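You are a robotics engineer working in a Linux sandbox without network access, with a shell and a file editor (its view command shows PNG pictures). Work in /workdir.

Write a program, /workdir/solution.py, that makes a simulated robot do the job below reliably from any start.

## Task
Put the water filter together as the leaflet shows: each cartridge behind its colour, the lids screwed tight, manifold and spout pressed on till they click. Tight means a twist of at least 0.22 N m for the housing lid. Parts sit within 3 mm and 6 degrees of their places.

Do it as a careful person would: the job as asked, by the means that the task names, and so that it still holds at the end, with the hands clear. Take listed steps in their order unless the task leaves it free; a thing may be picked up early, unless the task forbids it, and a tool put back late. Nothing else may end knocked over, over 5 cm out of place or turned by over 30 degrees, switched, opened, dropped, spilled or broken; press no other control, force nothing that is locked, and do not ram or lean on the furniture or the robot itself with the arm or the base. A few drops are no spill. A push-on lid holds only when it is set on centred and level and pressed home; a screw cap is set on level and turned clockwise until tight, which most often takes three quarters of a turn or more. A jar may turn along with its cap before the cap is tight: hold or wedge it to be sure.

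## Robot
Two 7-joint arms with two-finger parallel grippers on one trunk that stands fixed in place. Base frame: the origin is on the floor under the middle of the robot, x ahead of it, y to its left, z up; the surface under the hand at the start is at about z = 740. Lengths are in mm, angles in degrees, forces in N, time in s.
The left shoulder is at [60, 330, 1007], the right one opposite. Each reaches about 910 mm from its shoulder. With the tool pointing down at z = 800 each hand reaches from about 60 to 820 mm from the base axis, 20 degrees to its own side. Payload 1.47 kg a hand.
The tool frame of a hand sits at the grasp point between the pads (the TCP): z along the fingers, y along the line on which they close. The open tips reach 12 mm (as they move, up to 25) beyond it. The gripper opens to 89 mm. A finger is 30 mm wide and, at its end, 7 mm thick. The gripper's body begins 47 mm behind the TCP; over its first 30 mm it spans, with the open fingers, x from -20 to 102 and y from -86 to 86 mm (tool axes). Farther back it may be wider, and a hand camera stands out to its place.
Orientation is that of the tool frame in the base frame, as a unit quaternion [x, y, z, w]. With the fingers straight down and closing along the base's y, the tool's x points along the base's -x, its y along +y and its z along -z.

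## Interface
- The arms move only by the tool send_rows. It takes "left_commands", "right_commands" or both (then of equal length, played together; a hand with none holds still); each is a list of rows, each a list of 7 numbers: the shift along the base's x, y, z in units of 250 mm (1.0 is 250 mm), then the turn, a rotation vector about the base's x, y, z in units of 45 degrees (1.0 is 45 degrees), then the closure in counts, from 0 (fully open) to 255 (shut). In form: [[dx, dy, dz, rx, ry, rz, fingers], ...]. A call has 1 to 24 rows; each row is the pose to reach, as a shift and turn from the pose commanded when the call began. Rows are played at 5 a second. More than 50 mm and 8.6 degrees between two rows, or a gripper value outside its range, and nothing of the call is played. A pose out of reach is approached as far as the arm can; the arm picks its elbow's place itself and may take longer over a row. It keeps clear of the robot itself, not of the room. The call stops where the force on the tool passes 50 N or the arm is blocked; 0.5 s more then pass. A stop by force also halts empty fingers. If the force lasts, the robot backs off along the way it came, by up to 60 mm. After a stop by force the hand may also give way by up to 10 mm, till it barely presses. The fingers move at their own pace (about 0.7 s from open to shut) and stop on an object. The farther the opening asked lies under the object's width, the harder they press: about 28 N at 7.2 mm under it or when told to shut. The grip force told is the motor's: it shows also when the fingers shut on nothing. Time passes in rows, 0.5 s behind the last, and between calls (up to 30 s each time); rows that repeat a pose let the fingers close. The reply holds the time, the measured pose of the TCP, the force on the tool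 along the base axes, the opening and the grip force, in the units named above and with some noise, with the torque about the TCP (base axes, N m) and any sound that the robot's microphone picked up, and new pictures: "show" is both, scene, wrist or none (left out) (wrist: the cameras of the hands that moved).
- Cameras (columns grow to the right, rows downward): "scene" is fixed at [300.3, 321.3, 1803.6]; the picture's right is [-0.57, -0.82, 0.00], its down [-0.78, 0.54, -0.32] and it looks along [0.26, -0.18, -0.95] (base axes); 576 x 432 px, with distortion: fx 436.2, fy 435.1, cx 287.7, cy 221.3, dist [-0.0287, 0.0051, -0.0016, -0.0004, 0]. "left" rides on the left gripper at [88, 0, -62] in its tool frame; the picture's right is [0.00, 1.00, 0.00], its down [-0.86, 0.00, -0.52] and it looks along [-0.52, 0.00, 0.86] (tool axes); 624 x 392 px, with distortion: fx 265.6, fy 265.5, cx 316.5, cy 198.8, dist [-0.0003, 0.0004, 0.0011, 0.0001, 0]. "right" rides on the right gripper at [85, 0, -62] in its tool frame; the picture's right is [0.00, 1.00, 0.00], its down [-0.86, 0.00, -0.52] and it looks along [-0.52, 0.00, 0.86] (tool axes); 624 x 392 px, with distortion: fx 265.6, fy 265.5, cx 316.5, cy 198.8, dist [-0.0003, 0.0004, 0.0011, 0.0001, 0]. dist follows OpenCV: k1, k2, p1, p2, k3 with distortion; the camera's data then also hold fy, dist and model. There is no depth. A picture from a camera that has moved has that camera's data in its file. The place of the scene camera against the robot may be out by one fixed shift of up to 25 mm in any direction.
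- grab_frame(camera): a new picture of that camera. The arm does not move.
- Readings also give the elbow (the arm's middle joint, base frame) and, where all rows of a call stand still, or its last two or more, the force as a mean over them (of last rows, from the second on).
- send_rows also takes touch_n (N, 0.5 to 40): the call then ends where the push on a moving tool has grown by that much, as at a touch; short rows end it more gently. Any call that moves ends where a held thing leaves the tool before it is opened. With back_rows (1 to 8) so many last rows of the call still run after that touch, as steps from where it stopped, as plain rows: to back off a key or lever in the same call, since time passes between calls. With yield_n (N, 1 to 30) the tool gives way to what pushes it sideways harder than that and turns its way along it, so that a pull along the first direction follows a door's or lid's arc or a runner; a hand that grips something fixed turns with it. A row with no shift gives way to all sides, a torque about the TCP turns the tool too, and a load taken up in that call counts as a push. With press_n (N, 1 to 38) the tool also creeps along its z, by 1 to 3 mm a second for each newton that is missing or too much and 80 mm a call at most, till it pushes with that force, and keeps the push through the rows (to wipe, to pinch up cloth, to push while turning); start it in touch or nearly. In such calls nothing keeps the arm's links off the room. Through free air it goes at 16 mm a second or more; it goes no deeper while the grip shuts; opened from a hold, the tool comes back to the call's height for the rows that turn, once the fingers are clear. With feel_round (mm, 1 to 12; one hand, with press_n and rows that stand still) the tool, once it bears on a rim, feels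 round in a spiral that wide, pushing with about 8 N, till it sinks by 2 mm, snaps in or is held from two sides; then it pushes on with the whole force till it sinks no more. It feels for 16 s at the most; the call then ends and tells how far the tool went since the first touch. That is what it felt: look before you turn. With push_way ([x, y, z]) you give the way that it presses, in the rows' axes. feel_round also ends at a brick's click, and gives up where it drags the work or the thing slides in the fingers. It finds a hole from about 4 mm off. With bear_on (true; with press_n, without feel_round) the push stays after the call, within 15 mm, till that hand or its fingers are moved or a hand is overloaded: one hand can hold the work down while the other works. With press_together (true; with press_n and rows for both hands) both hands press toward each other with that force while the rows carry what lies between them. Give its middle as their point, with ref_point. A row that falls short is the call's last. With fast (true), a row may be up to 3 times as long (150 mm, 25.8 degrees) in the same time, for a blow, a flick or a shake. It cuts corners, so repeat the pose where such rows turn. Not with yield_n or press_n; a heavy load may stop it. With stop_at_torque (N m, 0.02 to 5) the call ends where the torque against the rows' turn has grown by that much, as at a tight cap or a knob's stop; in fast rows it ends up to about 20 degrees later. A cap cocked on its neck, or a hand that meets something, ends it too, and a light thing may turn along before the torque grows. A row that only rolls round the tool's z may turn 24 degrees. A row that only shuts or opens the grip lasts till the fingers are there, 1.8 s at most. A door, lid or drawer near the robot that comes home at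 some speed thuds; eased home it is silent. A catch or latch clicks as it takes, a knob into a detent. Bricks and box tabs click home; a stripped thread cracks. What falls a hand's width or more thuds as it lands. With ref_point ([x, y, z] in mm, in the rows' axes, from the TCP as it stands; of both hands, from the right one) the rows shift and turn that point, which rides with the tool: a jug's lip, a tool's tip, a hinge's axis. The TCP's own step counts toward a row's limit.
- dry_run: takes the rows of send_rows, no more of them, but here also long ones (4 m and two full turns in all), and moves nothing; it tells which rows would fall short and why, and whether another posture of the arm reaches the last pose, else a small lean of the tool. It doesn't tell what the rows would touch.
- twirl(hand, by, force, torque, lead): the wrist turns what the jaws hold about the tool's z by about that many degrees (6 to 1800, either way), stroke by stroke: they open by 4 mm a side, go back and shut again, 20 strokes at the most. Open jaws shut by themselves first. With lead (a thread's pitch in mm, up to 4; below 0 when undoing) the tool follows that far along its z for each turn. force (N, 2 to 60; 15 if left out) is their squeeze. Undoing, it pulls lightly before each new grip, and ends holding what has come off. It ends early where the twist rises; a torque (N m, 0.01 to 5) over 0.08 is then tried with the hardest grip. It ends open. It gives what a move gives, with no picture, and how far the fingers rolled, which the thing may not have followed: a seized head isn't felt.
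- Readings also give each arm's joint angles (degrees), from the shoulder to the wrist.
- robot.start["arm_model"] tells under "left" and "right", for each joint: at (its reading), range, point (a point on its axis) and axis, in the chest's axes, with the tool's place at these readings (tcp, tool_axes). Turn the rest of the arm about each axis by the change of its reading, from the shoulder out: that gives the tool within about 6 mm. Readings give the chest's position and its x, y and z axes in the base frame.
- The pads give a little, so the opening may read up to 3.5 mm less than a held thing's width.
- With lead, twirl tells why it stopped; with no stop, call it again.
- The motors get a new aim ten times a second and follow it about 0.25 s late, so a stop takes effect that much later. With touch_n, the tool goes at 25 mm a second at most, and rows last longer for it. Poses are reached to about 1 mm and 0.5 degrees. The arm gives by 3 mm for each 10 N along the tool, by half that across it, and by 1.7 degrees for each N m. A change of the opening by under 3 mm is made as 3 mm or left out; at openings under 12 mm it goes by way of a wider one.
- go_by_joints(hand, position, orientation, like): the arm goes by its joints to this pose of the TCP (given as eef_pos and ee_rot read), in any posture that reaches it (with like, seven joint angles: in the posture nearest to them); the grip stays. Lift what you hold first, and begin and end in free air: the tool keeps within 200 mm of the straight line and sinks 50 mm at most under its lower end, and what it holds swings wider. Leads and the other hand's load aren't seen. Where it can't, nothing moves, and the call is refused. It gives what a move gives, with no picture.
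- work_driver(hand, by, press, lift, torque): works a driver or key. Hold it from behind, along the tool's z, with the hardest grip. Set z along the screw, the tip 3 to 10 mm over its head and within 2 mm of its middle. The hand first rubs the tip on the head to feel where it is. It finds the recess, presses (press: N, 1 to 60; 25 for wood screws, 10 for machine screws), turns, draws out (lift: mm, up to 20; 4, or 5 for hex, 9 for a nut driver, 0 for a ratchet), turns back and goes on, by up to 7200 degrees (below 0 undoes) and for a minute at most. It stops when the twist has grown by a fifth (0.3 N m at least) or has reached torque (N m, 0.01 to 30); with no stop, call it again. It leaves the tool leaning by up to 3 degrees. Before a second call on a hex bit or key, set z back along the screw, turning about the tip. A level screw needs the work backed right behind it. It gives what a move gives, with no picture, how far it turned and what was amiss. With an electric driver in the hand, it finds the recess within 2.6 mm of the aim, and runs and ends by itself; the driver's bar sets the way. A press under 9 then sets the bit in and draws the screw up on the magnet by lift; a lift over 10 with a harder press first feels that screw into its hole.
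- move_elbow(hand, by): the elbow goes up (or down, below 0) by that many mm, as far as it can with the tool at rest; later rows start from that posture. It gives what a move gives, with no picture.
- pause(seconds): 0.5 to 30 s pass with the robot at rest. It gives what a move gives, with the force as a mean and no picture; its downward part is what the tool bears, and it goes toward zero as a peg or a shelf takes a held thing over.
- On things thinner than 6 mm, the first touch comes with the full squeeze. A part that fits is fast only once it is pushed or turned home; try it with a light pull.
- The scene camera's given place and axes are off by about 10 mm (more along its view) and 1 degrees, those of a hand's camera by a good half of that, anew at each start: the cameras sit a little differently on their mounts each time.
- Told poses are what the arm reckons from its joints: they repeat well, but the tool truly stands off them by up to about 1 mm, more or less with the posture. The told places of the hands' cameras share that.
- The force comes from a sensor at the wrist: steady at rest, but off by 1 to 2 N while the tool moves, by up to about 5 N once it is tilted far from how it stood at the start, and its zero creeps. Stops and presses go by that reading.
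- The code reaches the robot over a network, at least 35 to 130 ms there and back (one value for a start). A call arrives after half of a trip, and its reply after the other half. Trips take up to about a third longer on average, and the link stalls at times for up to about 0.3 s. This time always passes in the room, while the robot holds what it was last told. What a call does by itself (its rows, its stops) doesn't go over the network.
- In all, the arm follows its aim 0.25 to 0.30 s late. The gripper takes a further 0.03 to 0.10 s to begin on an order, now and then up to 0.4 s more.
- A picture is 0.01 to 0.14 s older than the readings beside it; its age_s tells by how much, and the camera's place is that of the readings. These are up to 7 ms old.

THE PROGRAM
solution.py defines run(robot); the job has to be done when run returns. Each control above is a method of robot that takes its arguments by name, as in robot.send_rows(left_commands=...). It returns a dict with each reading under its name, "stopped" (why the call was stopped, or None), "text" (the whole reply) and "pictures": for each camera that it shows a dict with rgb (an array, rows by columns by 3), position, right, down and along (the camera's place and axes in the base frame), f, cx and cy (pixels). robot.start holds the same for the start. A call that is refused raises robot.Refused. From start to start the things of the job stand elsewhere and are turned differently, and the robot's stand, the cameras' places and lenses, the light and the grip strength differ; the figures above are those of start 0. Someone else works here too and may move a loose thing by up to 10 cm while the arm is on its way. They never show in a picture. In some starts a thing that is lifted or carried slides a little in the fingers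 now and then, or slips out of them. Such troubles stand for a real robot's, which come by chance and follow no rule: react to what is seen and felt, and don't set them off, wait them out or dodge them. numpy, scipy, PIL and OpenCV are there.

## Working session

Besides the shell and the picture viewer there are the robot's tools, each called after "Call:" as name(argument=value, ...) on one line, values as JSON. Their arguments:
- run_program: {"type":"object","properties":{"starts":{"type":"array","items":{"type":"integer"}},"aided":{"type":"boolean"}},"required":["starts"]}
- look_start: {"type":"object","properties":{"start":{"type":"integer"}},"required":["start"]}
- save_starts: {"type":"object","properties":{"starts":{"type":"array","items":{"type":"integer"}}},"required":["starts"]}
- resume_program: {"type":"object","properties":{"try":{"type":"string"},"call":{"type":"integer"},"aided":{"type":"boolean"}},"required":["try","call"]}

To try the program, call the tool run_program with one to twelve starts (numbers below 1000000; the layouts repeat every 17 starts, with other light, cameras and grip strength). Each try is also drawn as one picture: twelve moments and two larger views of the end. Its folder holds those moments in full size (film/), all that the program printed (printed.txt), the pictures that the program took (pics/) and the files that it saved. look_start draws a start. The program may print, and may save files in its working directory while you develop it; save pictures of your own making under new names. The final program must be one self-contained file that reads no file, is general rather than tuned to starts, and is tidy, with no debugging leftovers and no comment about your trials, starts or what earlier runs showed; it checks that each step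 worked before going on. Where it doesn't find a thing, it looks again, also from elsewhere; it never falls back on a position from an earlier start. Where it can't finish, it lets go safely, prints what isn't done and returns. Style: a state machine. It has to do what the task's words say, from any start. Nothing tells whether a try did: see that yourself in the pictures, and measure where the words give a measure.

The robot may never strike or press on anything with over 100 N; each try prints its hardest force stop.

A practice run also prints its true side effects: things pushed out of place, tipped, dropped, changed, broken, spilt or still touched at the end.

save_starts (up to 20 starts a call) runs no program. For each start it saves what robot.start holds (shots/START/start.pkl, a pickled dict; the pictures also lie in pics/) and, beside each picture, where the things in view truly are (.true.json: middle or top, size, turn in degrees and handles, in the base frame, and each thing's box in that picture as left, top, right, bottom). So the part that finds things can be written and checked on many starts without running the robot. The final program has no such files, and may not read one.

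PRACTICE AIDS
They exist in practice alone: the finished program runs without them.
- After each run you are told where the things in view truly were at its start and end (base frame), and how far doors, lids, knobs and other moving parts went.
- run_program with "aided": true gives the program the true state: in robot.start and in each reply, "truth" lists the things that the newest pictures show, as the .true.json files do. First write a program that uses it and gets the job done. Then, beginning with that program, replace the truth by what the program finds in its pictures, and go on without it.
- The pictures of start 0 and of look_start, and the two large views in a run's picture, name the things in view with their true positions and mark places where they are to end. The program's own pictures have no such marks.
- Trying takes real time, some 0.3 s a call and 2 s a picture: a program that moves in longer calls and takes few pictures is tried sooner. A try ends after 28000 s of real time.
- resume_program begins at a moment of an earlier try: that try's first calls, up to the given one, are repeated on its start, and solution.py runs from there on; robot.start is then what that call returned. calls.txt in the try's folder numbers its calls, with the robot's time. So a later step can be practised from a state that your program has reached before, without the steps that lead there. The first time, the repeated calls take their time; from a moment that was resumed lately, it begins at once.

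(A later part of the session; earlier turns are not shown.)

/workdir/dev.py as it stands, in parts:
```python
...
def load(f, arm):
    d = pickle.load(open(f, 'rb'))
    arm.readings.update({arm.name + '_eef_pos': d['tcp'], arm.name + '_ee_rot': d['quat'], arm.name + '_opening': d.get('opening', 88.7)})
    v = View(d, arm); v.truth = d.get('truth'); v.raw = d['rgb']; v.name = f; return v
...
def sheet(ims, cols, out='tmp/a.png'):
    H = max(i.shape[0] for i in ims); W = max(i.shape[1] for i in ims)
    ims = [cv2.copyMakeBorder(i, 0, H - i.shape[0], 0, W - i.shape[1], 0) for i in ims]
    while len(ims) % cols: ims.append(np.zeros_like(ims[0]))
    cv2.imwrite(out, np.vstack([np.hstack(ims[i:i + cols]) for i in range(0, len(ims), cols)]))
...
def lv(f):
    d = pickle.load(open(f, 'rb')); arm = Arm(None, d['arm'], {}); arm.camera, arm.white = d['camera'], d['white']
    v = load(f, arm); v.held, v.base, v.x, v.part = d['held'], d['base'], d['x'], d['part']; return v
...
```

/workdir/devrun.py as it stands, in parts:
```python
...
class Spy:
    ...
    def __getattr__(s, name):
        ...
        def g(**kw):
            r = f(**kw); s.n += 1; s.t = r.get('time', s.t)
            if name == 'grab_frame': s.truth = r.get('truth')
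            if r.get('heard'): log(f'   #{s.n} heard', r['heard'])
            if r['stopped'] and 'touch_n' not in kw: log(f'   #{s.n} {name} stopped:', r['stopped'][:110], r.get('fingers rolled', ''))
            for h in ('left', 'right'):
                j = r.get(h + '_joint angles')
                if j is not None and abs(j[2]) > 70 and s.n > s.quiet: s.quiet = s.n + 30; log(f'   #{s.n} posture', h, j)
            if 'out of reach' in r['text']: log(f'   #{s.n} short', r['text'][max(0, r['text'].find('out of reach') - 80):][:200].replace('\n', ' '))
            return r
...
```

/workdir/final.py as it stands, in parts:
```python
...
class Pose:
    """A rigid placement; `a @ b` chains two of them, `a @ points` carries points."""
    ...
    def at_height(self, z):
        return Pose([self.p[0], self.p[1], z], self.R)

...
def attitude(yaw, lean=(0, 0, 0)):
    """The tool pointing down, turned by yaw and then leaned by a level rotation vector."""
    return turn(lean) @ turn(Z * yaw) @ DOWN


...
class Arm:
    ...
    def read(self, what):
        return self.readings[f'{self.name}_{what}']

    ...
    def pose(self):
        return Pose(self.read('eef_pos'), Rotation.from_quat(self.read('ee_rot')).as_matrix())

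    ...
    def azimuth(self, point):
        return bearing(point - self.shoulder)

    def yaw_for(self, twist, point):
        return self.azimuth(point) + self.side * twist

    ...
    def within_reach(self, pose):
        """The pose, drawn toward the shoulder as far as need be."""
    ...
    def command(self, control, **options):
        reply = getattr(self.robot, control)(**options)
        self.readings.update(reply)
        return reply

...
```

Call:
run_program(starts=[0,1,4,5,6,7], aided=true)

```text
start 0: the program ran to its end; ended at 826 s after 419 calls; force stops 0; side effects: none; picture: runs/029_start0/film.png
truly, at the start (base frame, mm): water filter base middle [575.0, 155.0, 817.0], turned -92.0 degrees; sediment cartridge middle [714.0, 459.0, 796.0], turned 179.0 degrees; sealing ring middle [535.0, 516.0, 753.0], turned -47.0 degrees; carbon cartridge middle [695.0, 377.0, 796.0], turned -90.0 degrees; sealing ring middle [491.0, 352.0, 754.0], turned 102.0 degrees; mineral cartridge middle [698.0, 625.0, 790.0], turned -11.0 degrees; sealing ring middle [600.0, 359.0, 753.0], turned -48.0 degrees; housing lid middle [560.0, -77.0, 772.0], turned -90.0 degrees; housing lid middle [560.0, -160.0, 772.0], turned -90.0 degrees; housing lid middle [560.0, -243.0, 772.0], turned -90.0 degrees; pipe manifold middle [650.0, -160.0, 767.0], turned -90.0 degrees; swivel spout middle [725.0, -156.0, 795.0], turned -180.0 degrees; filter lid tray middle [635.0, -160.0, 758.0], turned -90.0 degrees; water filter leaflet middle [892.0, 156.0, 873.0], turned -90.0 degrees
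truly, at the end (base frame, mm): water filter base middle [567.0, 152.0, 817.0], turned -95.0 degrees; sediment cartridge middle [586.0, 257.0, 820.0], turned 154.0 degrees; sealing ring middle [578.0, 172.0, 837.0], turned -126.0 degrees; carbon cartridge middle [578.0, 172.0, 820.0], turned -125.0 degrees; sealing ring middle [585.0, 255.0, 837.0], turned 62.0 degrees; mineral cartridge middle [570.0, 86.0, 820.0], turned -64.0 degrees; sealing ring middle [570.0, 86.0, 837.0], turned 48.0 degrees; housing lid middle [586.0, 256.0, 866.0], turned 57.0 degrees; housing lid middle [578.0, 171.0, 866.0], turned 57.0 degrees; housing lid middle [570.0, 86.0, 866.0], turned 105.0 degrees; pipe manifold middle [575.0, 141.0, 902.0], turned -95.0 degrees; swivel spout middle [532.0, 29.0, 959.0], turned -95.0 degrees; cartridge tray middle [636.0, 460.0, 748.0], turned -90.0 degrees

start 1: the program ran to its end; ended at 791 s after 433 calls; force stops 0; side effects: none; picture: runs/029_start1/film.png
truly, at the start (base frame, mm): water filter base middle [570.0, -1.0, 817.0], turned -82.0 degrees; sediment cartridge middle [645.0, 310.0, 796.0], turned -90.0 degrees; sealing ring middle [442.0, 142.0, 742.0], turned 10.0 degrees; carbon cartridge middle [645.0, 227.0, 796.0], turned -90.0 degrees; sealing ring middle [714.0, 402.0, 758.0], turned -147.0 degrees; mineral cartridge middle [645.0, 393.0, 796.0], turned -90.0 degrees; sealing ring middle [617.0, 479.0, 742.0], turned 15.0 degrees; housing lid middle [483.0, -229.0, 772.0], turned -88.0 degrees; housing lid middle [486.0, -312.0, 772.0], turned -88.0 degrees; housing lid middle [489.0, -395.0, 772.0], turned -88.0 degrees; pipe manifold middle [576.0, -308.0, 767.0], turned -88.0 degrees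; swivel spout middle [650.0, -302.0, 795.0], turned -178.0 degrees; filter lid tray middle [561.0, -309.0, 758.0], turned -88.0 degrees
truly, at the end (base frame, mm): water filter base middle [569.0, -3.0, 817.0], turned -83.0 degrees; sediment cartridge middle [564.0, 102.0, 820.0], turned -112.0 degrees; sealing ring middle [564.0, 103.0, 837.0], turned 16.0 degrees; carbon cartridge middle [574.0, 17.0, 820.0], turned -111.0 degrees; sealing ring middle [586.0, -66.0, 837.0], turned 142.0 degrees; mineral cartridge middle [587.0, -66.0, 820.0], turned -133.0 degrees; sealing ring middle [575.0, 19.0, 837.0], turned -19.0 degrees; housing lid middle [576.0, 18.0, 866.0], turned 100.0 degrees; housing lid middle [565.0, 102.0, 866.0], turned 139.0 degrees; housing lid middle [586.0, -66.0, 866.0], turned 119.0 degrees; pipe manifold middle [576.0, -308.0, 767.0], turned -88.0 degrees; swivel spout middle [650.0, -302.0, 795.0], turned -178.0 degrees; filter lid tray middle [561.0, -309.0, 758.0], turned -88.0 degrees

start 4: the program ran to its end; ended at 1059 s after 621 calls; force stops 0; side effects: none; picture: runs/029_start4/film.png
truly, at the start (base frame, mm): water filter base middle [574.0, 50.0, 817.0], turned -97.0 degrees; sediment cartridge middle [629.0, 342.0, 796.0], turned -115.0 degrees; sealing ring middle [544.0, 525.0, 742.0], turned -15.0 degrees; carbon cartridge middle [642.0, 247.0, 796.0], turned 162.0 degrees; sealing ring middle [429.0, 348.0, 757.0], turned -29.0 degrees; mineral cartridge middle [630.0, 438.0, 796.0], turned -91.0 degrees; sealing ring middle [734.0, 340.0, 742.0], turned 173.0 degrees; housing lid middle [506.0, -179.0, 772.0], turned -91.0 degrees; housing lid middle [504.0, -262.0, 772.0],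 turned -91.0 degrees; housing lid middle [503.0, -345.0, 772.0], turned -91.0 degrees; pipe manifold middle [594.0, -264.0, 767.0], turned -91.0 degrees; swivel spout middle [669.0, -262.0, 795.0], turned 179.0 degrees; cartridge tray middle [568.0, 357.0, 748.0], turned -91.0 degrees; filter lid tray middle [579.0, -263.0, 758.0], turned -91.0 degrees
truly, at the end (base frame, mm): water filter base middle [571.0, 49.0, 817.0], turned -98.0 degrees; sediment cartridge middle [594.0, 150.0, 820.0], turned -133.0 degrees; sealing ring middle [594.0, 150.0, 837.0], turned -64.0 degrees; carbon cartridge middle [582.0, 68.0, 820.0], turned 135.0 degrees; sealing ring middle [582.0, 67.0, 837.0], turned -104.0 degrees; mineral cartridge middle [569.0, -17.0, 820.0], turned -140.0 degrees; sealing ring middle [570.0, -16.0, 837.0], turned 102.0 degrees; housing lid middle [594.0, 151.0, 866.0], turned 51.0 degrees; housing lid middle [570.0, -17.0, 866.0], turned 101.0 degrees; housing lid middle [582.0, 67.0, 866.0], turned 127.0 degrees; pipe manifold middle [578.0, 37.0, 902.0], turned -98.0 degrees; swivel spout middle [529.0, -71.0, 959.0], turned -100.0 degrees; cartridge tray middle [568.0, 357.0, 748.0], turned -91.0 degrees

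start 5: the program ran to its end; ended at 802 s after 423 calls; force stops 0; side effects: wf spout is still touched; picture: runs/029_start5/film.png
truly, at the start (base frame, mm): water filter base middle [557.0, 190.0, 817.0], turned -88.0 degrees; sediment cartridge middle [649.0, 499.0, 796.0], turned -135.0 degrees; sealing ring middle [574.0, 603.0, 753.0], turned 101.0 degrees; carbon cartridge middle [645.0, 427.0, 796.0], turned -90.0 degrees; sealing ring middle [433.0, 354.0, 751.0], turned 50.0 degrees; mineral cartridge middle [645.0, 593.0, 796.0], turned -90.0 degrees; sealing ring middle [519.0, 692.0, 742.0], turned -172.0 degrees; housing lid middle [511.0, -8.0, 772.0], turned -20.0 degrees; housing lid middle [510.0, -110.0, 772.0], turned -90.0 degrees; housing lid middle [495.0, -212.0, 772.0], turned 2.0 degrees; pipe manifold middle [600.0, -110.0, 767.0], turned -90.0 degrees; swivel spout middle [675.0, -106.0, 795.0], turned -180.0 degrees; filter lid tray middle [585.0, -110.0, 758.0], turned -90.0 degrees; cartridge tray middle [585.0, 510.0, 748.0], turned -90.0 degrees
truly, at the end (base frame, mm): water filter base middle [556.0, 190.0, 817.0], turned -88.0 degrees; sediment cartridge middle [562.0, 295.0, 820.0], turned -154.0 degrees; sealing ring middle [566.0, 125.0, 837.0], turned -89.0 degrees; carbon cartridge middle [563.0, 210.0, 820.0], turned -119.0 degrees; sealing ring middle [562.0, 296.0, 837.0], turned 45.0 degrees; sealing ring middle [563.0, 210.0, 837.0], turned 122.0 degrees; housing lid middle [562.0, 296.0, 866.0], turned 141.0 degrees; housing lid middle [564.0, 211.0, 866.0], turned 112.0 degrees; housing lid middle [567.0, 126.0, 866.0], turned -176.0 degrees; pipe manifold middle [565.0, 181.0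, 902.0], turned -88.0 degrees; swivel spout middle [332.0, -467.0, 1049.0], turned 177.0 degrees; cartridge tray middle [585.0, 510.0, 748.0], turned -90.0 degrees

start 6: the program ran to its end; ended at 855 s after 472 calls; force stops 0; side effects: wf spout is still touched; picture: runs/029_start6/film.png
truly, at the start (base frame, mm): water filter base middle [452.0, 198.0, 817.0], turned -91.0 degrees; sediment cartridge middle [545.0, 510.0, 796.0], turned -90.0 degrees; sealing ring middle [472.0, 658.0, 753.0], turned 77.0 degrees; carbon cartridge middle [563.0, 410.0, 796.0], turned 134.0 degrees; sealing ring middle [340.0, 274.0, 742.0], turned 12.0 degrees; mineral cartridge middle [545.0, 593.0, 796.0], turned -90.0 degrees; sealing ring middle [487.0, 420.0, 748.0], turned 75.0 degrees; housing lid middle [437.0, -30.0, 772.0], turned -115.0 degrees; housing lid middle [410.0, -110.0, 772.0], turned -90.0 degrees; housing lid middle [410.0, -193.0, 772.0], turned -90.0 degrees; pipe manifold middle [500.0, -110.0, 767.0], turned -90.0 degrees; swivel spout middle [575.0, -106.0, 795.0], turned -180.0 degrees; filter lid tray middle [485.0, -110.0, 758.0], turned -90.0 degrees; cartridge tray middle [485.0, 510.0, 748.0], turned -90.0 degrees; water filter leaflet middle [769.0, 227.0, 873.0], turned -91.0 degrees
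truly, at the end (base frame, mm): water filter base middle [452.0, 196.0, 817.0], turned -91.0 degrees; sediment cartridge middle [465.0, 301.0, 820.0], turned -124.0 degrees; sealing ring middle [463.0, 301.0, 837.0], turned -70.0 degrees; carbon cartridge middle [462.0, 215.0, 820.0], turned 103.0 degrees; sealing ring middle [460.0, 132.0, 837.0], turned -6.0 degrees; mineral cartridge middle [460.0, 131.0, 820.0], turned -141.0 degrees; sealing ring middle [461.0, 216.0, 837.0], turned -18.0 degrees; housing lid middle [464.0, 301.0, 866.0], turned 63.0 degrees; housing lid middle [462.0, 216.0, 866.0], turned 118.0 degrees; pipe manifold middle [461.0, 186.0, 902.0], turned -91.0 degrees; swivel spout middle [333.0, -467.0, 1048.0], turned 176.0 degrees; cartridge tray middle [485.0, 510.0, 748.0], turned -90.0 degrees

start 7: the program ran to its end; ended at 743 s after 398 calls; force stops 0; side effects: wf manifold is still touched; picture: runs/029_start7/film.png
truly, at the start (base frame, mm): water filter base middle [576.0, 38.0, 817.0], turned -91.0 degrees; sediment cartridge middle [645.0, 360.0, 796.0], turned -90.0 degrees; sealing ring middle [434.0, 292.0, 752.0], turned 74.0 degrees; carbon cartridge middle [662.0, 253.0, 796.0], turned 45.0 degrees; sealing ring middle [477.0, 441.0, 754.0], turned 48.0 degrees; mineral cartridge middle [646.0, 413.0, 796.0], turned 18.0 degrees; sealing ring middle [724.0, 355.0, 757.0], turned -155.0 degrees; housing lid middle [513.0, -163.0, 772.0], turned -63.0 degrees; housing lid middle [510.0, -260.0, 772.0], turned -90.0 degrees; housing lid middle [510.0, -343.0, 772.0], turned -90.0 degrees; pipe manifold middle [600.0, -260.0, 767.0], turned -90.0 degrees; swivel spout middle [675.0, -256.0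, 795.0], turned -180.0 degrees; filter lid tray middle [585.0, -260.0, 758.0], turned -90.0 degrees
truly, at the end (base frame, mm): water filter base middle [573.0, 39.0, 817.0], turned -92.0 degrees; sediment cartridge middle [584.0, 143.0, 820.0], turned -142.0 degrees; sealing ring middle [583.0, 143.0, 837.0], turned -93.0 degrees; carbon cartridge middle [582.0, 58.0, 820.0], turned 24.0 degrees; sealing ring middle [582.0, 58.0, 837.0], turned -42.0 degrees; mineral cartridge middle [580.0, -25.0, 820.0], turned -33.0 degrees; sealing ring middle [580.0, -27.0, 837.0], turned 167.0 degrees; housing lid middle [580.0, -26.0, 866.0], turned 146.0 degrees; housing lid middle [582.0, 59.0, 866.0], turned 106.0 degrees; housing lid middle [585.0, 144.0, 866.0], turned 78.0 degrees; pipe manifold middle [329.0, -499.0, 1049.0], turned -92.0 degrees; swivel spout middle [675.0, -256.0, 795.0], turned -180.0 degrees; cartridge tray middle [585.0, 360.0, 748.0], turned -90.0 degrees
```

```bash
cd /workdir && for s in 1 5 6 7; do echo "== $s"; awk '/find \[manifold\]|sweep \[manifold\]/{p=1} p' runs/029_start$s/log.txt | cut -c1-190 | head -34; done
```

```text
== 1
#382 732s find [manifold]
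   TROUBLE it is not where it was seen right [ 575.6 -308.5  880.4] 88.9
   > manifold: it is not where it was seen
#384 735s recover [manifold]
#386 737s find [manifold]
   right [586.4 -65.3 840.8] err [  9.9 242.8  94.8] tilt 1.3/0
#386 737s sweep [manifold]
   #388 short  35.1, 103.1, 1.7, 79.5, -153.4] right_elbow: [90.1, -305.0, 1301.9] right hand out of reach, approached as far as the arm can: row 1 chest position: [-0.1, 0.0, 1006.8] chest 
#389 740s find [manifold]
   #390 short  35.1, 103.1, 1.7, 79.5, -153.4] right_elbow: [90.1, -305.0, 1301.9] right hand out of reach, approached as far as the arm can: row 1 chest position: [-0.1, 0.0, 1006.8] chest 
   TROUBLE it is not where it was seen right [ 574.3 -310.2  879.5] 88.9
   > manifold: it is not where it was seen
#392 744s recover [manifold]
#394 746s find [manifold]
   right [586.4 -65.3 840.8] err [  9.9 242.8  94.8] tilt 1.3/0
#394 746s sweep [manifold]
#396 748s find [manifold]
   TROUBLE it is not where it was seen right [ 573.7 -309.8  878.6] 88.9
   > manifold: it is not where it was seen
#398 751s recover [manifold]
#400 753s find [manifold]
   right [586.4 -65.3 840.8] err [  9.9 242.8  94.8] tilt 1.3/0
#400 753s sweep [manifold]
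   #402 short  35.2, 102.9, 1.9, 80.0, -153.3] right_elbow: [92.0, -305.0, 1301.9] right hand out of reach, approached as far as the arm can: row 1 chest position: [-0.1, 0.0, 1006.8] chest 
#403 756s find [manifold]
   #404 short  35.2, 102.9, 1.9, 80.0, -153.3] right_elbow: [92.0, -305.0, 1301.9] right hand out of reach, approached as far as the arm can: row 1 chest position: [-0.1, 0.0, 1006.8] chest 
   TROUBLE it is not where it was seen right [ 574.2 -309.1  879.3] 88.9
   > manifold: it is not where it was seen
#406 759s recover [manifold]
#408 761s find [manifold]
   right [586.4 -65.3 840.8] err [  9.9 242.8  94.8] tilt 1.3/0
#408 761s sweep [manifold]
#410 764s find [manifold]
   TROUBLE it is not where it was seen right [ 573.6 -266.9  878.4] 88.9
== 5
#344 682s find [manifold]
   left [ 599.9 -111.1  746. ] err [-0.1 -1.1  0. ] tilt 0.0/0
#347 691s pick [manifold]
   tool [ 600.  -110.9  779.3] lean [ 0. -0.  0.] twist 129 opening 24.0 held [-0.1  0.  33.2]
#354 703s align [manifold]
   hold [-0.8  0.1 32.7] d [-0.6  0.1 -0.5] [ 0.  -0.2  0. ] before err [ 0.2 -0.1 -0.5] tilt 0.4/0 after err [ 0.7  0.2 -0. ] tilt 0.2/0 0.86
   hold [-0.6  0.1 32.6] d [ 0.2 -0.  -0.2] [-0.  0. -0.] before err [ 0.8 -0.3  0.5] tilt 0.1/0 after err [ 0.6 -0.4  0.6] tilt 0.1/0 0.84
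   hold [-0.4  0.1 32.5] d [ 0.2 -0.  -0.1] [-0.   0.1 -0. ] before err [ 0.5 -0.1  0.7] tilt 0.2/0 after err [ 0.3 -0.2  0.8] tilt 0.2/0 0.86
   hold [-0.3  0.1 32.4] d [ 0.1 -0.  -0.1] [-0.  0. -0.] before err [ 0.3 -0.5  0.3] tilt 0.1/0 after err [ 0.2 -0.5  0.4] tilt 0.1/0 0.86
#382 740s set_on [manifold]
   foot [ 0.  -0.2  0.1]
#386 746s press [manifold]
   #390 heard snap
#393 754s check [manifold]
   q 0.68 off [ 1.1 -0.1  1. ] err [ 0.3 -1.1  1. ] tilt 1.3/0 high 76
#397 759s find [spout]
   right [ 675.1 -140.   745.1] err [-0.4 -0.2 -1.2] tilt 1.0/1
#402 769s pick [spout]
   tool [ 674.8 -139.2  815.2] lean [-1.4 -0.1  0. ] twist 107 opening 10.0 held [-0.1  0.  72.7]
#409 779s align [spout]
   hold [-10.5  -0.5  75.3] d [-10.4  -0.5   2.6] [ 0.  -6.5  0. ] before err [ 0.1  0.1 -1.7] tilt 0.2/0 after err [ 5.1 -0.2 -8.3] tilt 6.4/0 0.45
   hold [-10.7  -0.7  75.2] d [-0.2 -0.2 -0.1] [ 0. -0.  0.] before err [ 4.7 -1.1 -8.4] tilt 0.1/7 after err [ 4.9 -1.3 -8.4] tilt 0.1/7 0.63
#418 790s set_on [spout]
   TROUBLE it does not go down right [565.8  65.4 994.4] 10.0
   > spout: it does not go down
#421 795s recover [spout]
#421 795s finish [spout]
   > Not done: spout
== 6
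#383 726s find [manifold]
   right [ 499.9 -110.6  746. ] err [-0.1 -0.6  0. ] tilt 0.0/0
#385 729s pick [manifold]
   tool [ 499.  -110.7  779.3] lean [ 0. -0.  0.] twist 116 opening 24.0 held [ 0.2  0.  33. ]
#395 744s align [manifold]
   #399 short 5.3, 75.2, -14.9, 73.1, -117.0] right_elbow: [214.0, -189.9, 1219.1] right hand out of reach, approached as far as the arm can: row 1 chest position: [0.0, 0.0, 1007.0] chest a
   hold [-0.7 -0.3 32.7] d [-1.  -0.3 -0.3] [ 0.  -0.4  0. ] before err [-0.4  0.6 -0.2] tilt 0.6/1 after err [0.4 0.4 0.1] tilt 1.0/1 0.68
   hold [-0.8 -0.3 32.8] d [-0.1 -0.   0. ] [ 0.  -0.1  0. ] before err [ 0.6 -0.2  0.8] tilt 1.0/1 after err [ 0.7 -0.3  0.7] tilt 1.1/1 0.7
   hold [-0.9 -0.3 32.8] d [-0.1 -0.   0.1] [ 0.  -0.1  0. ] before err [ 1.2 -0.4  0. ] tilt 1.0/1 after err [ 1.2 -0.4 -0. ] tilt 1.1/1 0.67
   hold [-1.  -0.3 32.9] d [-0.1 -0.   0.1] [ 0.  -0.1  0. ] before err [ 1.1 -0.3  0.6] tilt 1.3/1 after err [ 1.2 -0.3  0.5] tilt 1.3/1 0.65
#424 786s set_on [manifold]
   foot [-1.2 -1.  -0.4]
#428 792s press [manifold]
   #432 heard snap
#435 800s check [manifold]
   q 0.74 off [ 1.5 -0.5  1.1] err [ 0.2 -0.3  1.1] tilt 2.5/0 high 322
#439 805s find [spout]
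   TROUBLE it is not where it was seen right [ 575.7 -139.2  933.6] 88.9
   > spout: it is not where it was seen
#443 811s recover [spout]
#445 812s find [spout]
   right [462.1 185.7 882.1] err [-115.8  258.8  136.4] tilt 2.5/1
#445 812s sweep [spout]
#447 816s find [spout]
   right [ 574.9 -139.6  746. ] err [-0.7 -0.4  0.2] tilt 0.2/1
#451 821s pick [spout]
   tool [ 574.7 -139.6  816.9] lean [-0.5 -0.7  0. ] twist 110 opening 9.9 held [-0.5  0.  70.8]
#458 831s align [spout]
   hold [-11.2   0.2  78. ] d [-10.7   0.2   7.2] [ 0.  -8.7 -0. ] before err [-0.3 -1.4  0.4] tilt 0.4/1 after err [  3.3  -1.2 -12.4] tilt 8.5/1 0.28
   hold [-12.6   0.3  78.1] d [-1.5  0.1  0. ] [ 0. -0. -0.] before err [  1.2  -1.  -12.6] tilt 0.1/9 after err [  2.7  -0.9 -12.9] tilt 0.1/9 0.43
#467 843s set_on [spout]
   TROUBLE it does not go down right [457.4  71.1 994.1] 9.9
   > spout: it does not go down
#470 848s recover [spout]
== 7
#363 684s find [manifold]
   right [ 600.1 -260.2  746. ] err [ 0.1 -0.2  0. ] tilt 0.0/0
#365 686s pick [manifold]
   tool [ 600.  -260.6  779.3] lean [ 0. -0.  0.] twist 97 opening 24.2 held [ 0.2  0.  33.7]
#372 697s align [manifold]
   hold [-0.2  0.3 32.9] d [-0.4  0.3 -0.8] [ 0.  -0.1  0. ] before err [ 0.7 -0.1  0.6] tilt 0.4/0 after err [1.1 0.2 1.4] tilt 0.4/0 0.91
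   hold [-0.1  0.3 32.8] d [ 0.1 -0.  -0.1] [-0.   0.1 -0. ] before err [ 0.5 -0.1  1.3] tilt 0.2/0 after err [ 0.4 -0.1  1.4] tilt 0.2/0 0.86
   hold [-0.1  0.3 35. ] d [ 0.  -0.   2.2] [-0.   0.2 -0. ] before err [0.3 0.3 3. ] tilt 0.1/0 after err [0.3 0.3 0.8] tilt 0.3/0 0.8
   hold [-0.1  0.3 35. ] d [ 0.  0. -0.] [-0.  0. -0.] before err [0.7 0.6 1.1] tilt 0.3/0 after err [0.7 0.6 1.1] tilt 0.4/0 0.88
#392 730s set_on [manifold]
   TROUBLE it does not go down right [581.4  29.  924.5] 24.2
   > manifold: it does not go down
#396 736s recover [manifold]
#396 736s finish [manifold]
   > Not done: manifold, spout
```

```bash
cd /workdir && for s in 0 1 4 5 6 7; do echo "== $s"; grep -E "TROUBLE|posture|short|level_ring|lay_flat|heard|stopped" runs/029_start$s/log.txt | cut -c1-170 | head -30; done
```

```text
== 0
   #3 short 6.7, 80.8, -10.8, 84.9, -144.8] right_elbow: [177.1, -264.9, 1272.9] right hand out of reach, approached as far as the arm can: row 1 chest position: [-0.1, -
   #33 short 7, -41.6, 110.5, 9.0, 60.8, 106.3] left_elbow: [140.9, 265.0, 1286.0] left hand out of reach, approached as far as the arm can: row 1 right_eef_pos: [329.6, 
   #36 short  -32.5, 121.0, -13.8, 82.4, -138.5] left_elbow: [-9.2, 397.0, 1288.9] left hand out of reach, approached as far as the arm can: row 1 right_eef_pos: [329.6, 
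   #39 short 5, -54.1, 96.8, 3.5, 80.4, -155.1] left_elbow: [125.0, 351.2, 1297.1] left hand out of reach, approached as far as the arm can: row 1 right_eef_pos: [329.6, 
   #41 short 5, -54.1, 96.8, 3.5, 80.4, -155.1] left_elbow: [125.0, 351.2, 1297.1] left hand out of reach, approached as far as the arm can: row 1 right_eef_pos: [329.6, 
   #43 short , -27.1, 56.7, 19.8, 80.4, -160.4] left_elbow: [306.9, 340.9, 1172.2] left hand out of reach, approached as far as the arm can: row 1 right_eef_pos: [329.6, 
#139 216s level_ring [sealing ring on housing 1]
#153 237s level_ring [sealing ring on housing 1]
   #156 short 4, -28.3, 107.8, 9.7, 57.4, -82.7] left_elbow: [184.0, 279.0, 1272.9] left hand out of reach, approached as far as the arm can: row 1 right_eef_pos: [329.6,
   #171 short , -31.1, 117.0, 12.7, 47.7, -79.2] left_elbow: [197.9, 337.9, 1270.0] left hand out of reach, approached as far as the arm can: row 1 right_eef_pos: [329.6,
   #206 short 3, -13.8, 105.0, -1.4, 44.2, 91.3] left_elbow: [254.1, 301.0, 1230.9] left hand out of reach, approached as far as the arm can: row 1 right_eef_pos: [329.6,
#233 358s level_ring [sealing ring on housing 3]
   #274 twirl stopped: the twist at the wrist rose to the torque asked for 892.0
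   #305 twirl stopped: the twist at the wrist rose to the torque asked for 868.0
   #342 twirl stopped: the twist at the wrist rose to the torque asked for 886.0
   #378 heard snap
   #411 heard snap
== 1
   #3 short , -6.8, 128.8, -3.6, 82.4, -116.2] left_elbow: [-42.0, 293.0, 1284.1] left hand out of reach, approached as far as the arm can: row 1 right_eef_pos: [440.3, -
   #4 short 36.5, 118.2, -8.4, 72.7, -146.7] right_elbow: [78.1, -367.0, 1301.9] right hand out of reach, approached as far as the arm can: row 1 chest position: [-0.1, 0
   #15 posture right [88.4, 43.0, -77.5, 97.3, 43.7, 75.9, 67.9]
   #18 short 31.5, 100.0, 11.1, 63.9, 109.7] right_elbow: [158.2, -228.0, 1269.0] right hand out of reach, approached as far as the arm can: row 1 chest position: [-0.1, 
   #21 short 3.1, 118.8, -12.6, 81.3, -139.9] right_elbow: [30.9, -404.8, 1294.1] right hand out of reach, approached as far as the arm can: row 1 chest position: [-0.1, 
   #24 short 2.8, 100.5, -0.5, 80.0, -152.0] right_elbow: [107.1, -345.1, 1300.1] right hand out of reach, approached as far as the arm can: row 1 chest position: [-0.1, 
   #26 short 2.8, 100.5, -0.5, 80.1, -152.0] right_elbow: [107.1, -345.1, 1300.1] right hand out of reach, approached as far as the arm can: row 1 chest position: [-0.1, 
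   #43 short -26.7, 123.7, -12.8, 82.7, -139.1] left_elbow: [-23.0, 388.9, 1286.7] left hand out of reach, approached as far as the arm can: row 1 right_eef_pos: [330.3, 
#156 226s level_ring [sealing ring on housing 1]
   #160 short 2, -36.6, 102.5, 16.0, 59.7, 13.3] left_elbow: [172.0, 220.1, 1259.8] left hand out of reach, approached as far as the arm can: row 1 right_eef_pos: [330.3,
   #173 short .3, -14.8, 103.8, 6.0, 57.2, 19.8] left_elbow: [183.0, 252.8, 1266.9] left hand out of reach, approached as far as the arm can: row 1 right_eef_pos: [330.4,
#178 261s level_ring [sealing ring on housing 1]
#261 375s level_ring [sealing ring on housing 3]
   #280 short 46.6, 133.1, -3.9, 49.8, -149.1] right_elbow: [98.1, -344.1, 1302.3] right hand out of reach, approached as far as the arm can: row 1 chest position: [-0.1,
   #282 short 46.6, 133.1, -3.9, 49.8, -149.1] right_elbow: [98.1, -344.1, 1302.3] right hand out of reach, approached as far as the arm can: row 1 chest position: [-0.1,
   #284 short 45.7, 136.6, 6.1, 39.5, -137.0] right_elbow: [131.8, -306.1, 1295.1] right hand out of reach, approached as far as the arm can: row 1 chest position: [-0.1,
   #291 short 47.5, 136.2, 5.3, 41.0, -136.7] right_elbow: [126.0, -311.9, 1296.9] right hand out of reach, approached as far as the arm can: row 1 chest position: [-0.1,
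   #302 twirl stopped: the twist at the wrist rose to the torque asked for 903.0
   #337 twirl stopped: the twist at the wrist rose to the torque asked for 905.0
   #344 short 7.4, 84.2, -13.6, 70.2, -146.0] right_elbow: [236.0, -277.0, 1241.2] right hand out of reach, approached as far as the arm can: row 1 chest position: [-0.1,
   #375 twirl stopped: the twist at the wrist rose to the torque asked for 889.0
   TROUBLE it is not where it was seen right [ 575.6 -308.5  880.4] 88.9
   #388 short  35.1, 103.1, 1.7, 79.5, -153.4] right_elbow: [90.1, -305.0, 1301.9] right hand out of reach, approached as far as the arm can: row 1 chest position: [-0.1,
   #390 short  35.1, 103.1, 1.7, 79.5, -153.4] right_elbow: [90.1, -305.0, 1301.9] right hand out of reach, approached as far as the arm can: row 1 chest position: [-0.1,
   TROUBLE it is not where it was seen right [ 574.3 -310.2  879.5] 88.9
   TROUBLE it is not where it was seen right [ 573.7 -309.8  878.6] 88.9
   #402 short  35.2, 102.9, 1.9, 80.0, -153.3] right_elbow: [92.0, -305.0, 1301.9] right hand out of reach, approached as far as the arm can: row 1 chest position: [-0.1,
   #404 short  35.2, 102.9, 1.9, 80.0, -153.3] right_elbow: [92.0, -305.0, 1301.9] right hand out of reach, approached as far as the arm can: row 1 chest position: [-0.1,
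   TROUBLE it is not where it was seen right [ 574.2 -309.1  879.3] 88.9
   TROUBLE it is not where it was seen right [ 573.6 -266.9  878.4] 88.9
== 4
   #13 posture right [85.0, 47.4, -73.3, 87.3, 46.1, 79.5, 110.7]
   #15 short -27.4, 89.6, 12.7, 67.0, 129.2] right_elbow: [173.1, -198.9, 1249.1] right hand out of reach, approached as far as the arm can: row 1 chest position: [-0.2, 
   #20 short 8.6, 122.6, -13.0, 82.2, -139.1] right_elbow: [-8.0, -400.8, 1288.1] right hand out of reach, approached as far as the arm can: row 1 chest position: [-0.2, 
   #34 short .7, -26.5, 99.6, 9.4, 63.7, 111.2] left_elbow: [162.0, 233.8, 1269.1] left hand out of reach, approached as far as the arm can: row 1 right_eef_pos: [330.3, 
   #37 short  -32.4, 119.0, -12.2, 81.4, -140.0] left_elbow: [19.9, 400.9, 1293.0] left hand out of reach, approached as far as the arm can: row 1 right_eef_pos: [330.4, 
   #40 short 3, -51.7, 98.4, 1.7, 79.9, -153.4] left_elbow: [119.0, 342.0, 1298.0] left hand out of reach, approached as far as the arm can: row 1 right_eef_pos: [330.4, 
   #42 short 3, -51.7, 98.4, 1.7, 79.9, -153.4] left_elbow: [119.0, 342.0, 1298.0] left hand out of reach, approached as far as the arm can: row 1 right_eef_pos: [330.4, 
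   #44 short , -28.1, 94.7, 11.8, 65.4, -159.7] left_elbow: [213.9, 294.0, 1258.9] left hand out of reach, approached as far as the arm can: row 1 right_eef_pos: [330.4, 
   #117 short .7, -4.7, 114.8, 2.0, 46.6, -71.6] left_elbow: [196.1, 376.9, 1268.2] left hand out of reach, approached as far as the arm can: row 1 right_eef_pos: [330.4,
   #161 posture left [-122.7, -33.4, 142.1, 88.8, 23.0, 65.5, -162.7]
   #162 short , 153.4, 89.3, 15.9, 63.8, -158.4] left_elbow: [202.2, 202.8, 1236.1] left hand out of reach, approached as far as the arm can: row 1 right_eef_pos: [330.3,
   #172 short 3, 173.3, 87.3, 4.8, 66.1, -151.7] left_elbow: [215.1, 236.0, 1244.2] left hand out of reach, approached as far as the arm can: row 1 right_eef_pos: [330.3,
   #174 short , 153.9, 87.2, 13.0, 67.9, -169.1] left_elbow: [218.9, 244.0, 1244.0] left hand out of reach, approached as far as the arm can: row 1 right_eef_pos: [330.5,
   #176 short , 153.9, 87.2, 13.0, 67.9, -169.1] left_elbow: [218.9, 244.0, 1244.0] left hand out of reach, approached as far as the arm can: row 1 right_eef_pos: [330.5,
   #178 short 4, 167.4, 46.4, 9.6, 82.8, -148.6] left_elbow: [275.0, 181.0, 1150.0] left hand out of reach, approached as far as the arm can: row 1 right_eef_pos: [330.2,
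#179 257s level_ring [sealing ring on housing 2]
   #181 short 4, 167.2, 46.4, 9.7, 82.8, -148.7] left_elbow: [275.0, 182.0, 1150.1] left hand out of reach, approached as far as the arm can: row 1 right_eef_pos: [330.3,
   #183 short 8, 168.9, 93.6, 5.8, 61.1, -152.2] left_elbow: [206.9, 237.0, 1247.9] left hand out of reach, approached as far as the arm can: row 1 right_eef_pos: [330.3,
   #192 posture left [-132.0, -27.8, 153.9, 93.2, 13.3, 62.2, -157.3]
   #192 short , 153.9, 93.2, 13.3, 62.2, -157.3] left_elbow: [197.1, 213.1, 1243.9] left hand out of reach, approached as far as the arm can: row 1 right_eef_pos: [330.3,
   #194 short , 151.8, 87.3, 13.8, 67.9, -169.5] left_elbow: [217.0, 240.1, 1242.8] left hand out of reach, approached as far as the arm can: row 1 right_eef_pos: [330.3,
   #196 short , 151.8, 87.3, 13.8, 67.9, -169.5] left_elbow: [217.0, 240.1, 1242.8] left hand out of reach, approached as far as the arm can: row 1 right_eef_pos: [330.3,
   #198 short 0, 169.5, 45.0, 8.1, 83.5, -148.0] left_elbow: [278.0, 182.9, 1147.1] left hand out of reach, approached as far as the arm can: row 1 right_eef_pos: [330.3,
   #200 short 1, 169.5, 45.0, 8.2, 83.5, -148.0] left_elbow: [278.0, 182.9, 1146.1] left hand out of reach, approached as far as the arm can: row 1 right_eef_pos: [330.3,
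   #202 short , 156.3, 60.3, 18.3, 74.7, -160.4] left_elbow: [310.0, 297.9, 1165.1] left hand out of reach, approached as far as the arm can: row 1 right_eef_pos: [330.4,
   #204 short 8, 169.9, 60.7, 7.8, 73.4, -155.7] left_elbow: [309.1, 318.8, 1170.2] left hand out of reach, approached as far as the arm can: row 1 right_eef_pos: [330.4,
   #206 short 4, 150.2, 59.8, 22.8, 75.9, -80.2] left_elbow: [310.0, 289.0, 1163.2] left hand out of reach, approached as far as the arm can: row 1 right_eef_pos: [330.3,
   #208 short 3, 162.0, 60.2, 13.6, 74.3, -76.3] left_elbow: [309.1, 306.0, 1169.0] left hand out of reach, approached as far as the arm can: row 1 right_eef_pos: [330.3,
   #210 short , 160.1, 55.4, 19.0, 65.8, -127.6] left_elbow: [340.2, 296.8, 1103.0] left hand out of reach, approached as far as the arm can: row 1 right_eef_pos: [330.4,
   #223 posture left [-160.9, -67.8, 140.4, 54.6, 39.2, 68.8, -134.4]
== 5
   #33 short 4, -60.5, 116.4, 8.4, 59.8, 107.2] left_elbow: [122.0, 276.1, 1292.8] left hand out of reach, approached as far as the arm can: row 1 right_eef_pos: [330.1, 
   #36 short  -18.2, 125.6, -8.9, 82.1, -142.8] left_elbow: [-36.0, 354.1, 1288.2] left hand out of reach, approached as far as the arm can: row 1 right_eef_pos: [330.0, 
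   #39 short , -35.2, 101.4, -0.7, 79.9, -151.6] left_elbow: [94.0, 361.0, 1301.0] left hand out of reach, approached as far as the arm can: row 1 right_eef_pos: [330.1, 
   #41 short , -35.2, 101.4, -0.7, 79.9, -151.6] left_elbow: [94.0, 361.0, 1301.0] left hand out of reach, approached as far as the arm can: row 1 right_eef_pos: [330.1, 
#145 209s level_ring [sealing ring on housing 1]
   #166 short .7, -12.8, 98.2, 8.2, 51.9, -75.6] left_elbow: [227.1, 429.0, 1232.9] left hand out of reach, approached as far as the arm can: row 1 right_eef_pos: [330.0,
#231 322s level_ring [sealing ring on housing 3]
   #272 twirl stopped: the twist at the wrist rose to the torque asked for 895.0
   #306 twirl stopped: the twist at the wrist rose to the torque asked for 895.0
   #338 twirl stopped: the twist at the wrist rose to the torque asked for 903.0
   #390 heard snap
   TROUBLE it does not go down right [565.8  65.4 994.4] 10.0
== 6
   #22 short 5.9, 128.8, -8.4, 83.1, -110.9] right_elbow: [-57.1, -323.0, 1279.8] right hand out of reach, approached as far as the arm can: row 1 chest position: [0.0, 0
   #38 short , -50.4, 111.4, -14.6, 81.5, -138.8] left_elbow: [7.0, 385.0, 1295.1] left hand out of reach, approached as far as the arm can: row 1 right_eef_pos: [330.1, 
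   #40 short , -40.4, 111.7, -9.8, 80.4, -143.0] left_elbow: [21.9, 365.1, 1299.9] left hand out of reach, approached as far as the arm can: row 1 right_eef_pos: [330.1, 
   #117 short 1, -18.4, 111.6, 8.5, 48.6, -76.1] left_elbow: [196.1, 401.0, 1262.1] left hand out of reach, approached as far as the arm can: row 1 right_eef_pos: [330.2,
#149 209s level_ring [sealing ring on housing 1]
#163 235s level_ring [sealing ring on housing 1]
#211 295s level_ring [sealing ring on housing 2]
#260 359s level_ring [sealing ring on housing 3]
   #307 twirl stopped: the twist at the wrist rose to the torque asked for 893.0
   #339 twirl stopped: the twist at the wrist rose to the torque asked for 903.0
   #375 twirl stopped: the twist at the wrist rose to the torque asked for 903.0
   #380 short 7.8, 65.8, -18.3, 77.4, -117.9] right_elbow: [232.1, -180.0, 1198.0] right hand out of reach, approached as far as the arm can: row 1 chest position: [0.0, 
   #399 short 5.3, 75.2, -14.9, 73.1, -117.0] right_elbow: [214.0, -189.9, 1219.1] right hand out of reach, approached as far as the arm can: row 1 chest position: [0.0, 
   #432 heard snap
   TROUBLE it is not where it was seen right [ 575.7 -139.2  933.6] 88.9
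   TROUBLE it does not go down right [457.4  71.1 994.1] 9.9
== 7
   #3 short -19.9, 128.7, -11.1, 83.6, -108.2] left_elbow: [-64.0, 337.0, 1277.9] left hand out of reach, approached as far as the arm can: row 1 right_eef_pos: [379.6, -
   #17 short -29.8, 91.4, 13.4, 66.9, 120.2] right_elbow: [173.0, -203.9, 1252.0] right hand out of reach, approached as far as the arm can: row 1 chest position: [-0.1, 
   #22 short 9.4, 114.6, -12.5, 81.0, -141.0] right_elbow: [35.0, -393.0, 1297.0] right hand out of reach, approached as far as the arm can: row 1 chest position: [-0.1, 
   #24 short 21.1, 114.8, -5.8, 79.8, -147.0] right_elbow: [36.1, -357.0, 1301.8] right hand out of reach, approached as far as the arm can: row 1 chest position: [-0.1, 
   #39 short , -27.7, 123.3, -12.7, 82.4, -139.4] left_elbow: [1.1, 412.0, 1287.1] left hand out of reach, approached as far as the arm can: row 1 right_eef_pos: [330.1, 
   #42 short , -46.0, 108.6, -8.9, 80.1, -144.8] left_elbow: [58.1, 376.1, 1301.0] left hand out of reach, approached as far as the arm can: row 1 right_eef_pos: [330.1, 
   #44 short , -46.0, 108.6, -8.9, 80.1, -144.8] left_elbow: [58.1, 376.1, 1301.0] left hand out of reach, approached as far as the arm can: row 1 right_eef_pos: [330.1, 
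   #46 short , -29.5, 89.9, 13.7, 67.3, -160.3] left_elbow: [230.0, 294.0, 1249.1] left hand out of reach, approached as far as the arm can: row 1 right_eef_pos: [330.1, 
#182 250s level_ring [sealing ring on housing 2]
#215 302s lay_flat [sealing ring on housing 3]
#248 346s level_ring [sealing ring on housing 3]
   #294 twirl stopped: the twist at the wrist rose to the torque asked for 893.0
   #328 twirl stopped: the twist at the wrist rose to the torque asked for 903.0
   #356 twirl stopped: the twist at the wrist rose to the torque asked for 902.0
   #360 short 5.6, 72.9, -15.2, 74.6, -136.9] right_elbow: [254.1, -247.1, 1217.2] right hand out of reach, approached as far as the arm can: row 1 chest position: [-0.1,
   TROUBLE it does not go down right [581.4  29.  924.5] 24.2
```

```bash
cd /workdir && sed -i "s/if 'out of reach' in r\['text'\]:/if 'out of reach' in r['text'] and name != 'move_elbow':/" devrun.py && python - <<'E'
import pickle,glob
from dev import *
for f in sorted(glob.glob('runs/029_start4/j*.pk'))[10:40]:
    r=pickle.load(open(f,'rb'))['readings']; print(f[16:], r['left_eef_pos'], r['left_joint angles'])
d=pickle.load(open('shots/0/start.pkl','rb')) if os.path.exists('shots/0/start.pkl') else None
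print([ (j['range']) for j in d['arm_model']['left']['joints']] if 'joints' in d['arm_model']['left'] else d['arm_model']['left'])
E
ls runs/029_start1/v03[89]* runs/029_start5/v04* runs/029_start6/v04[3-9]* runs/029_start0/v0[34][09]*
```

```text
j0086_check.pk [585.3, 68.9, 908.2] [35.8, 25.5, -11.3, 93.3, 5.5, 61.5, -154.2]
j0090_find.pk [588.2, 17.7, 924.7] [38.8, 30.8, -10.8, 82.4, 5.9, 67.8, -149.0]
j0092_pick.pk [631.4, 439.1, 939.0] [11.8, 25.0, -27.7, 91.6, 12.3, 66.4, -159.9]
j0099_align.pk [628.9, 438.3, 974.0] [12.8, 23.5, -29.2, 88.1, 11.6, 71.6, -153.1]
j0105_set_on.pk [573.7, -15.7, 970.2] [39.1, 30.4, -7.2, 75.1, 3.6, 74.8, -150.1]
j0109_check.pk [572.7, -15.3, 905.9] [40.1, 32.1, -8.0, 83.2, 4.4, 65.0, -150.6]
j0113_find.pk [571.2, -65.7, 933.7] [42.2, 37.6, -6.9, 69.8, 4.5, 72.8, -148.6]
j0118_pick.pk [543.5, 523.7, 841.3] [-17.3, 18.7, -4.7, 114.8, 2.0, 46.6, -71.6]
j0129_align.pk [522.0, 539.3, 796.1] [-30.6, 21.4, 6.5, 119.8, -4.0, 38.8, -141.6]
j0136_set_on.pk [592.2, 175.8, 905.5] [-6.9, 22.0, 26.5, 100.9, -10.7, 60.8, -144.4]
j0140_check.pk [591.4, 175.5, 924.8] [-7.2, 20.7, 26.9, 99.4, -9.9, 63.5, -144.8]
j0144_find.pk [670.9, 66.0, 937.0] [10.1, 45.5, 24.5, 59.0, -17.7, 79.0, -137.0]
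j0148_pick.pk [433.2, 348.6, 846.8] [-23.8, -7.6, 21.2, 146.7, 3.9, 40.2, -72.8]
j0159_align.pk [442.6, 348.3, 815.3] [14.1, -4.0, -22.2, 169.0, -12.6, -15.2, -85.6]
j0167_set_on.pk [586.7, 46.0, 900.9] [-131.1, -30.9, 153.2, 89.1, 16.4, 64.2, -158.9]
j0171_check.pk [586.3, 45.8, 924.7] [-130.1, -29.9, 151.6, 87.0, 16.3, 67.6, -158.7]
j0179_level_ring.pk [645.6, -29.5, 937.2] [-142.8, -51.4, 167.4, 46.4, 9.6, 82.8, -148.6]
j0191_check.pk [583.9, 68.0, 903.5] [-132.0, -27.8, 153.8, 93.3, 13.3, 62.2, -157.3]
j0199_find.pk [645.8, -30.1, 937.3] [-143.9, -52.0, 169.5, 45.0, 8.1, 83.5, -148.0]
j0207_pick.pk [734.0, 341.0, 902.9] [-164.8, -49.4, 150.2, 59.8, 22.8, 75.9, -80.2]
j0224_align.pk [756.6, 326.8, 794.5] [-160.5, -65.3, 139.2, 54.5, 38.7, 71.4, -134.2]
j0234_set_on.pk [571.6, -37.7, 905.0] [-130.6, -36.2, 160.3, 78.5, 13.3, 67.7, -158.6]
j0238_check.pk [571.2, -38.3, 925.5] [-127.5, -36.1, 155.6, 76.5, 15.8, 70.9, -159.8]
j0246_level_ring.pk [603.3, -103.9, 937.7] [-133.4, -58.2, 155.9, 35.7, 20.0, 88.5, -151.3]
j0260_check.pk [574.5, -15.5, 903.6] [-123.7, -35.8, 149.3, 82.7, 19.3, 66.6, 14.9]
j0269_find.pk [602.2, -104.0, 937.6] [-138.9, -56.1, 173.1, 37.4, 5.8, 86.7, -147.1]
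j0273_pick.pk [504.2, -178.3, 894.5] [-127.4, -46.8, 173.3, 60.8, 5.1, 72.7, -154.3]
j0285_align.pk [507.1, -179.1, 842.4] [-113.6, -53.7, 148.7, 63.4, 26.5, 69.5, -98.3]
j0293_set_on.pk [597.2, 154.1, 896.3] [-143.4, -25.6, 157.3, 96.3, 12.4, 63.2, -151.9]
j0296_screw.pk [596.6, 153.4, 881.2] [-139.5, -27.2, 152.8, 97.7, 15.5, 61.3, -154.0]
{'at': [40.4, -29.11, -19.88, 120.76, -9.47, 86.99, -156.6], 'range': [[-175.0, 175.0], [-116.0, 118.0], [-175.0, 175.0], [-3.0, 181.0], [-175.0, 175.0], [-95.0, 178.0], [-175.0, 175.0]], 'point': [[60.0, 330.0, 0.0], [60.0, 330.0, 0.0], [-48.6, 422.4, 256.0], [-4.1, 408.0, 280.0], [318.6, 282.4, 337.9], [318.6, 282.4, 337.9], [388.2, 252.2, 240.8]], 'axis': [[0.0, 0.0, -1.0], [0.6481, 0.7615, 0.0], [0.3705, -0.3153, -0.8737], [0.3833, 0.9087, -0.1654], [-0.9165, 0.3964, 0.0537], [0.3969, 0.9179, -0.0011], [0.0015, 0.0005, 1.0]], 'slides': [False, False, False, False, False, False, False], 'tcp': [388.0, 252.1, 91.0], 'tool_axes': [[-1.0, -0.0002, 0.0015], [-0.0002, 1.0, -0.0005], [-0.0015, -0.0005, -1.0]]}
runs/029_start0/v0309_check_lid.pkl
runs/029_start0/v0391_pick_spout.pkl
runs/029_start0/v0399_align_spout.pkl
runs/029_start1/v0380_check_lid.pkl
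runs/029_start1/v0382_check_lid.pkl
runs/029_start1/v0384_find_manifold.pkl
runs/029_start1/v0389_sweep_manifold.pkl
runs/029_start1/v0392_find_manifold.pkl
runs/029_start1/v0396_sweep_manifold.pkl
runs/029_start1/v0398_find_manifold.pkl
runs/029_start5/v0400_find_spout.pkl
runs/029_start5/v0402_find_spout.pkl
runs/029_start5/v0404_pick_spout.pkl
runs/029_start5/v0412_align_spout.pkl
runs/029_start5/v0414_align_spout.pkl
runs/029_start6/v0437_check_manifold.pkl
runs/029_start6/v0439_check_manifold.pkl
runs/029_start6/v0441_find_spout.pkl
runs/029_start6/v0443_find_spout.pkl
runs/029_start6/v0447_sweep_spout.pkl
runs/029_start6/v0449_find_spout.pkl
runs/029_start6/v0451_find_spout.pkl
runs/029_start6/v0453_pick_spout.pkl
runs/029_start6/v0461_align_spout.pkl
runs/029_start6/v0463_align_spout.pkl
```

```bash
cd /workdir && cat > solution.py <<'E'
import sys; sys.path.insert(0,'/workdir')
from src.f_job import *
def run(robot):
    rd = dict(robot.start); a = Arm(robot, 'left', rd)
    def st(t): print(t, rd['time'], a.pose.p, a.read('joint angles'))
    st('start')
    a.go(a.within_reach(a.pose.at_height(1070))); st('up')
    for p, tw in (((450, 330, 1070), 60), ((560, 100, 1000), 200), ((330, 500, 1070), 60)):
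        goal = Pose(p, attitude(a.yaw_for(tw, np.array(p))))
        try:
            r = a.command('go_by_joints', hand='left', position=list(p), orientation=Rotation.from_matrix(goal.R).as_quat().tolist(), like=[-a.azimuth(goal.p), 0, 0, 100, 0, 80, tw - 165])
            print(r['text'][:200].replace('\n', ' '))
        except robot.Refused as e: print('refused', e)
        st('gbj')
E
python - <<'E'
from dev import *
ims=[]
for f in ('runs/029_start1/v0384_find_manifold.pkl','runs/029_start6/v0441_find_spout.pkl','runs/029_start5/v0412_align_spout.pkl','runs/029_start6/v0461_align_spout.pkl'):
    v=lv(f); ims.append(np.ascontiguousarray(v.raw[::-1,::-1,::-1]))
sheet(ims,2)
E
```

```text
(no output)
```

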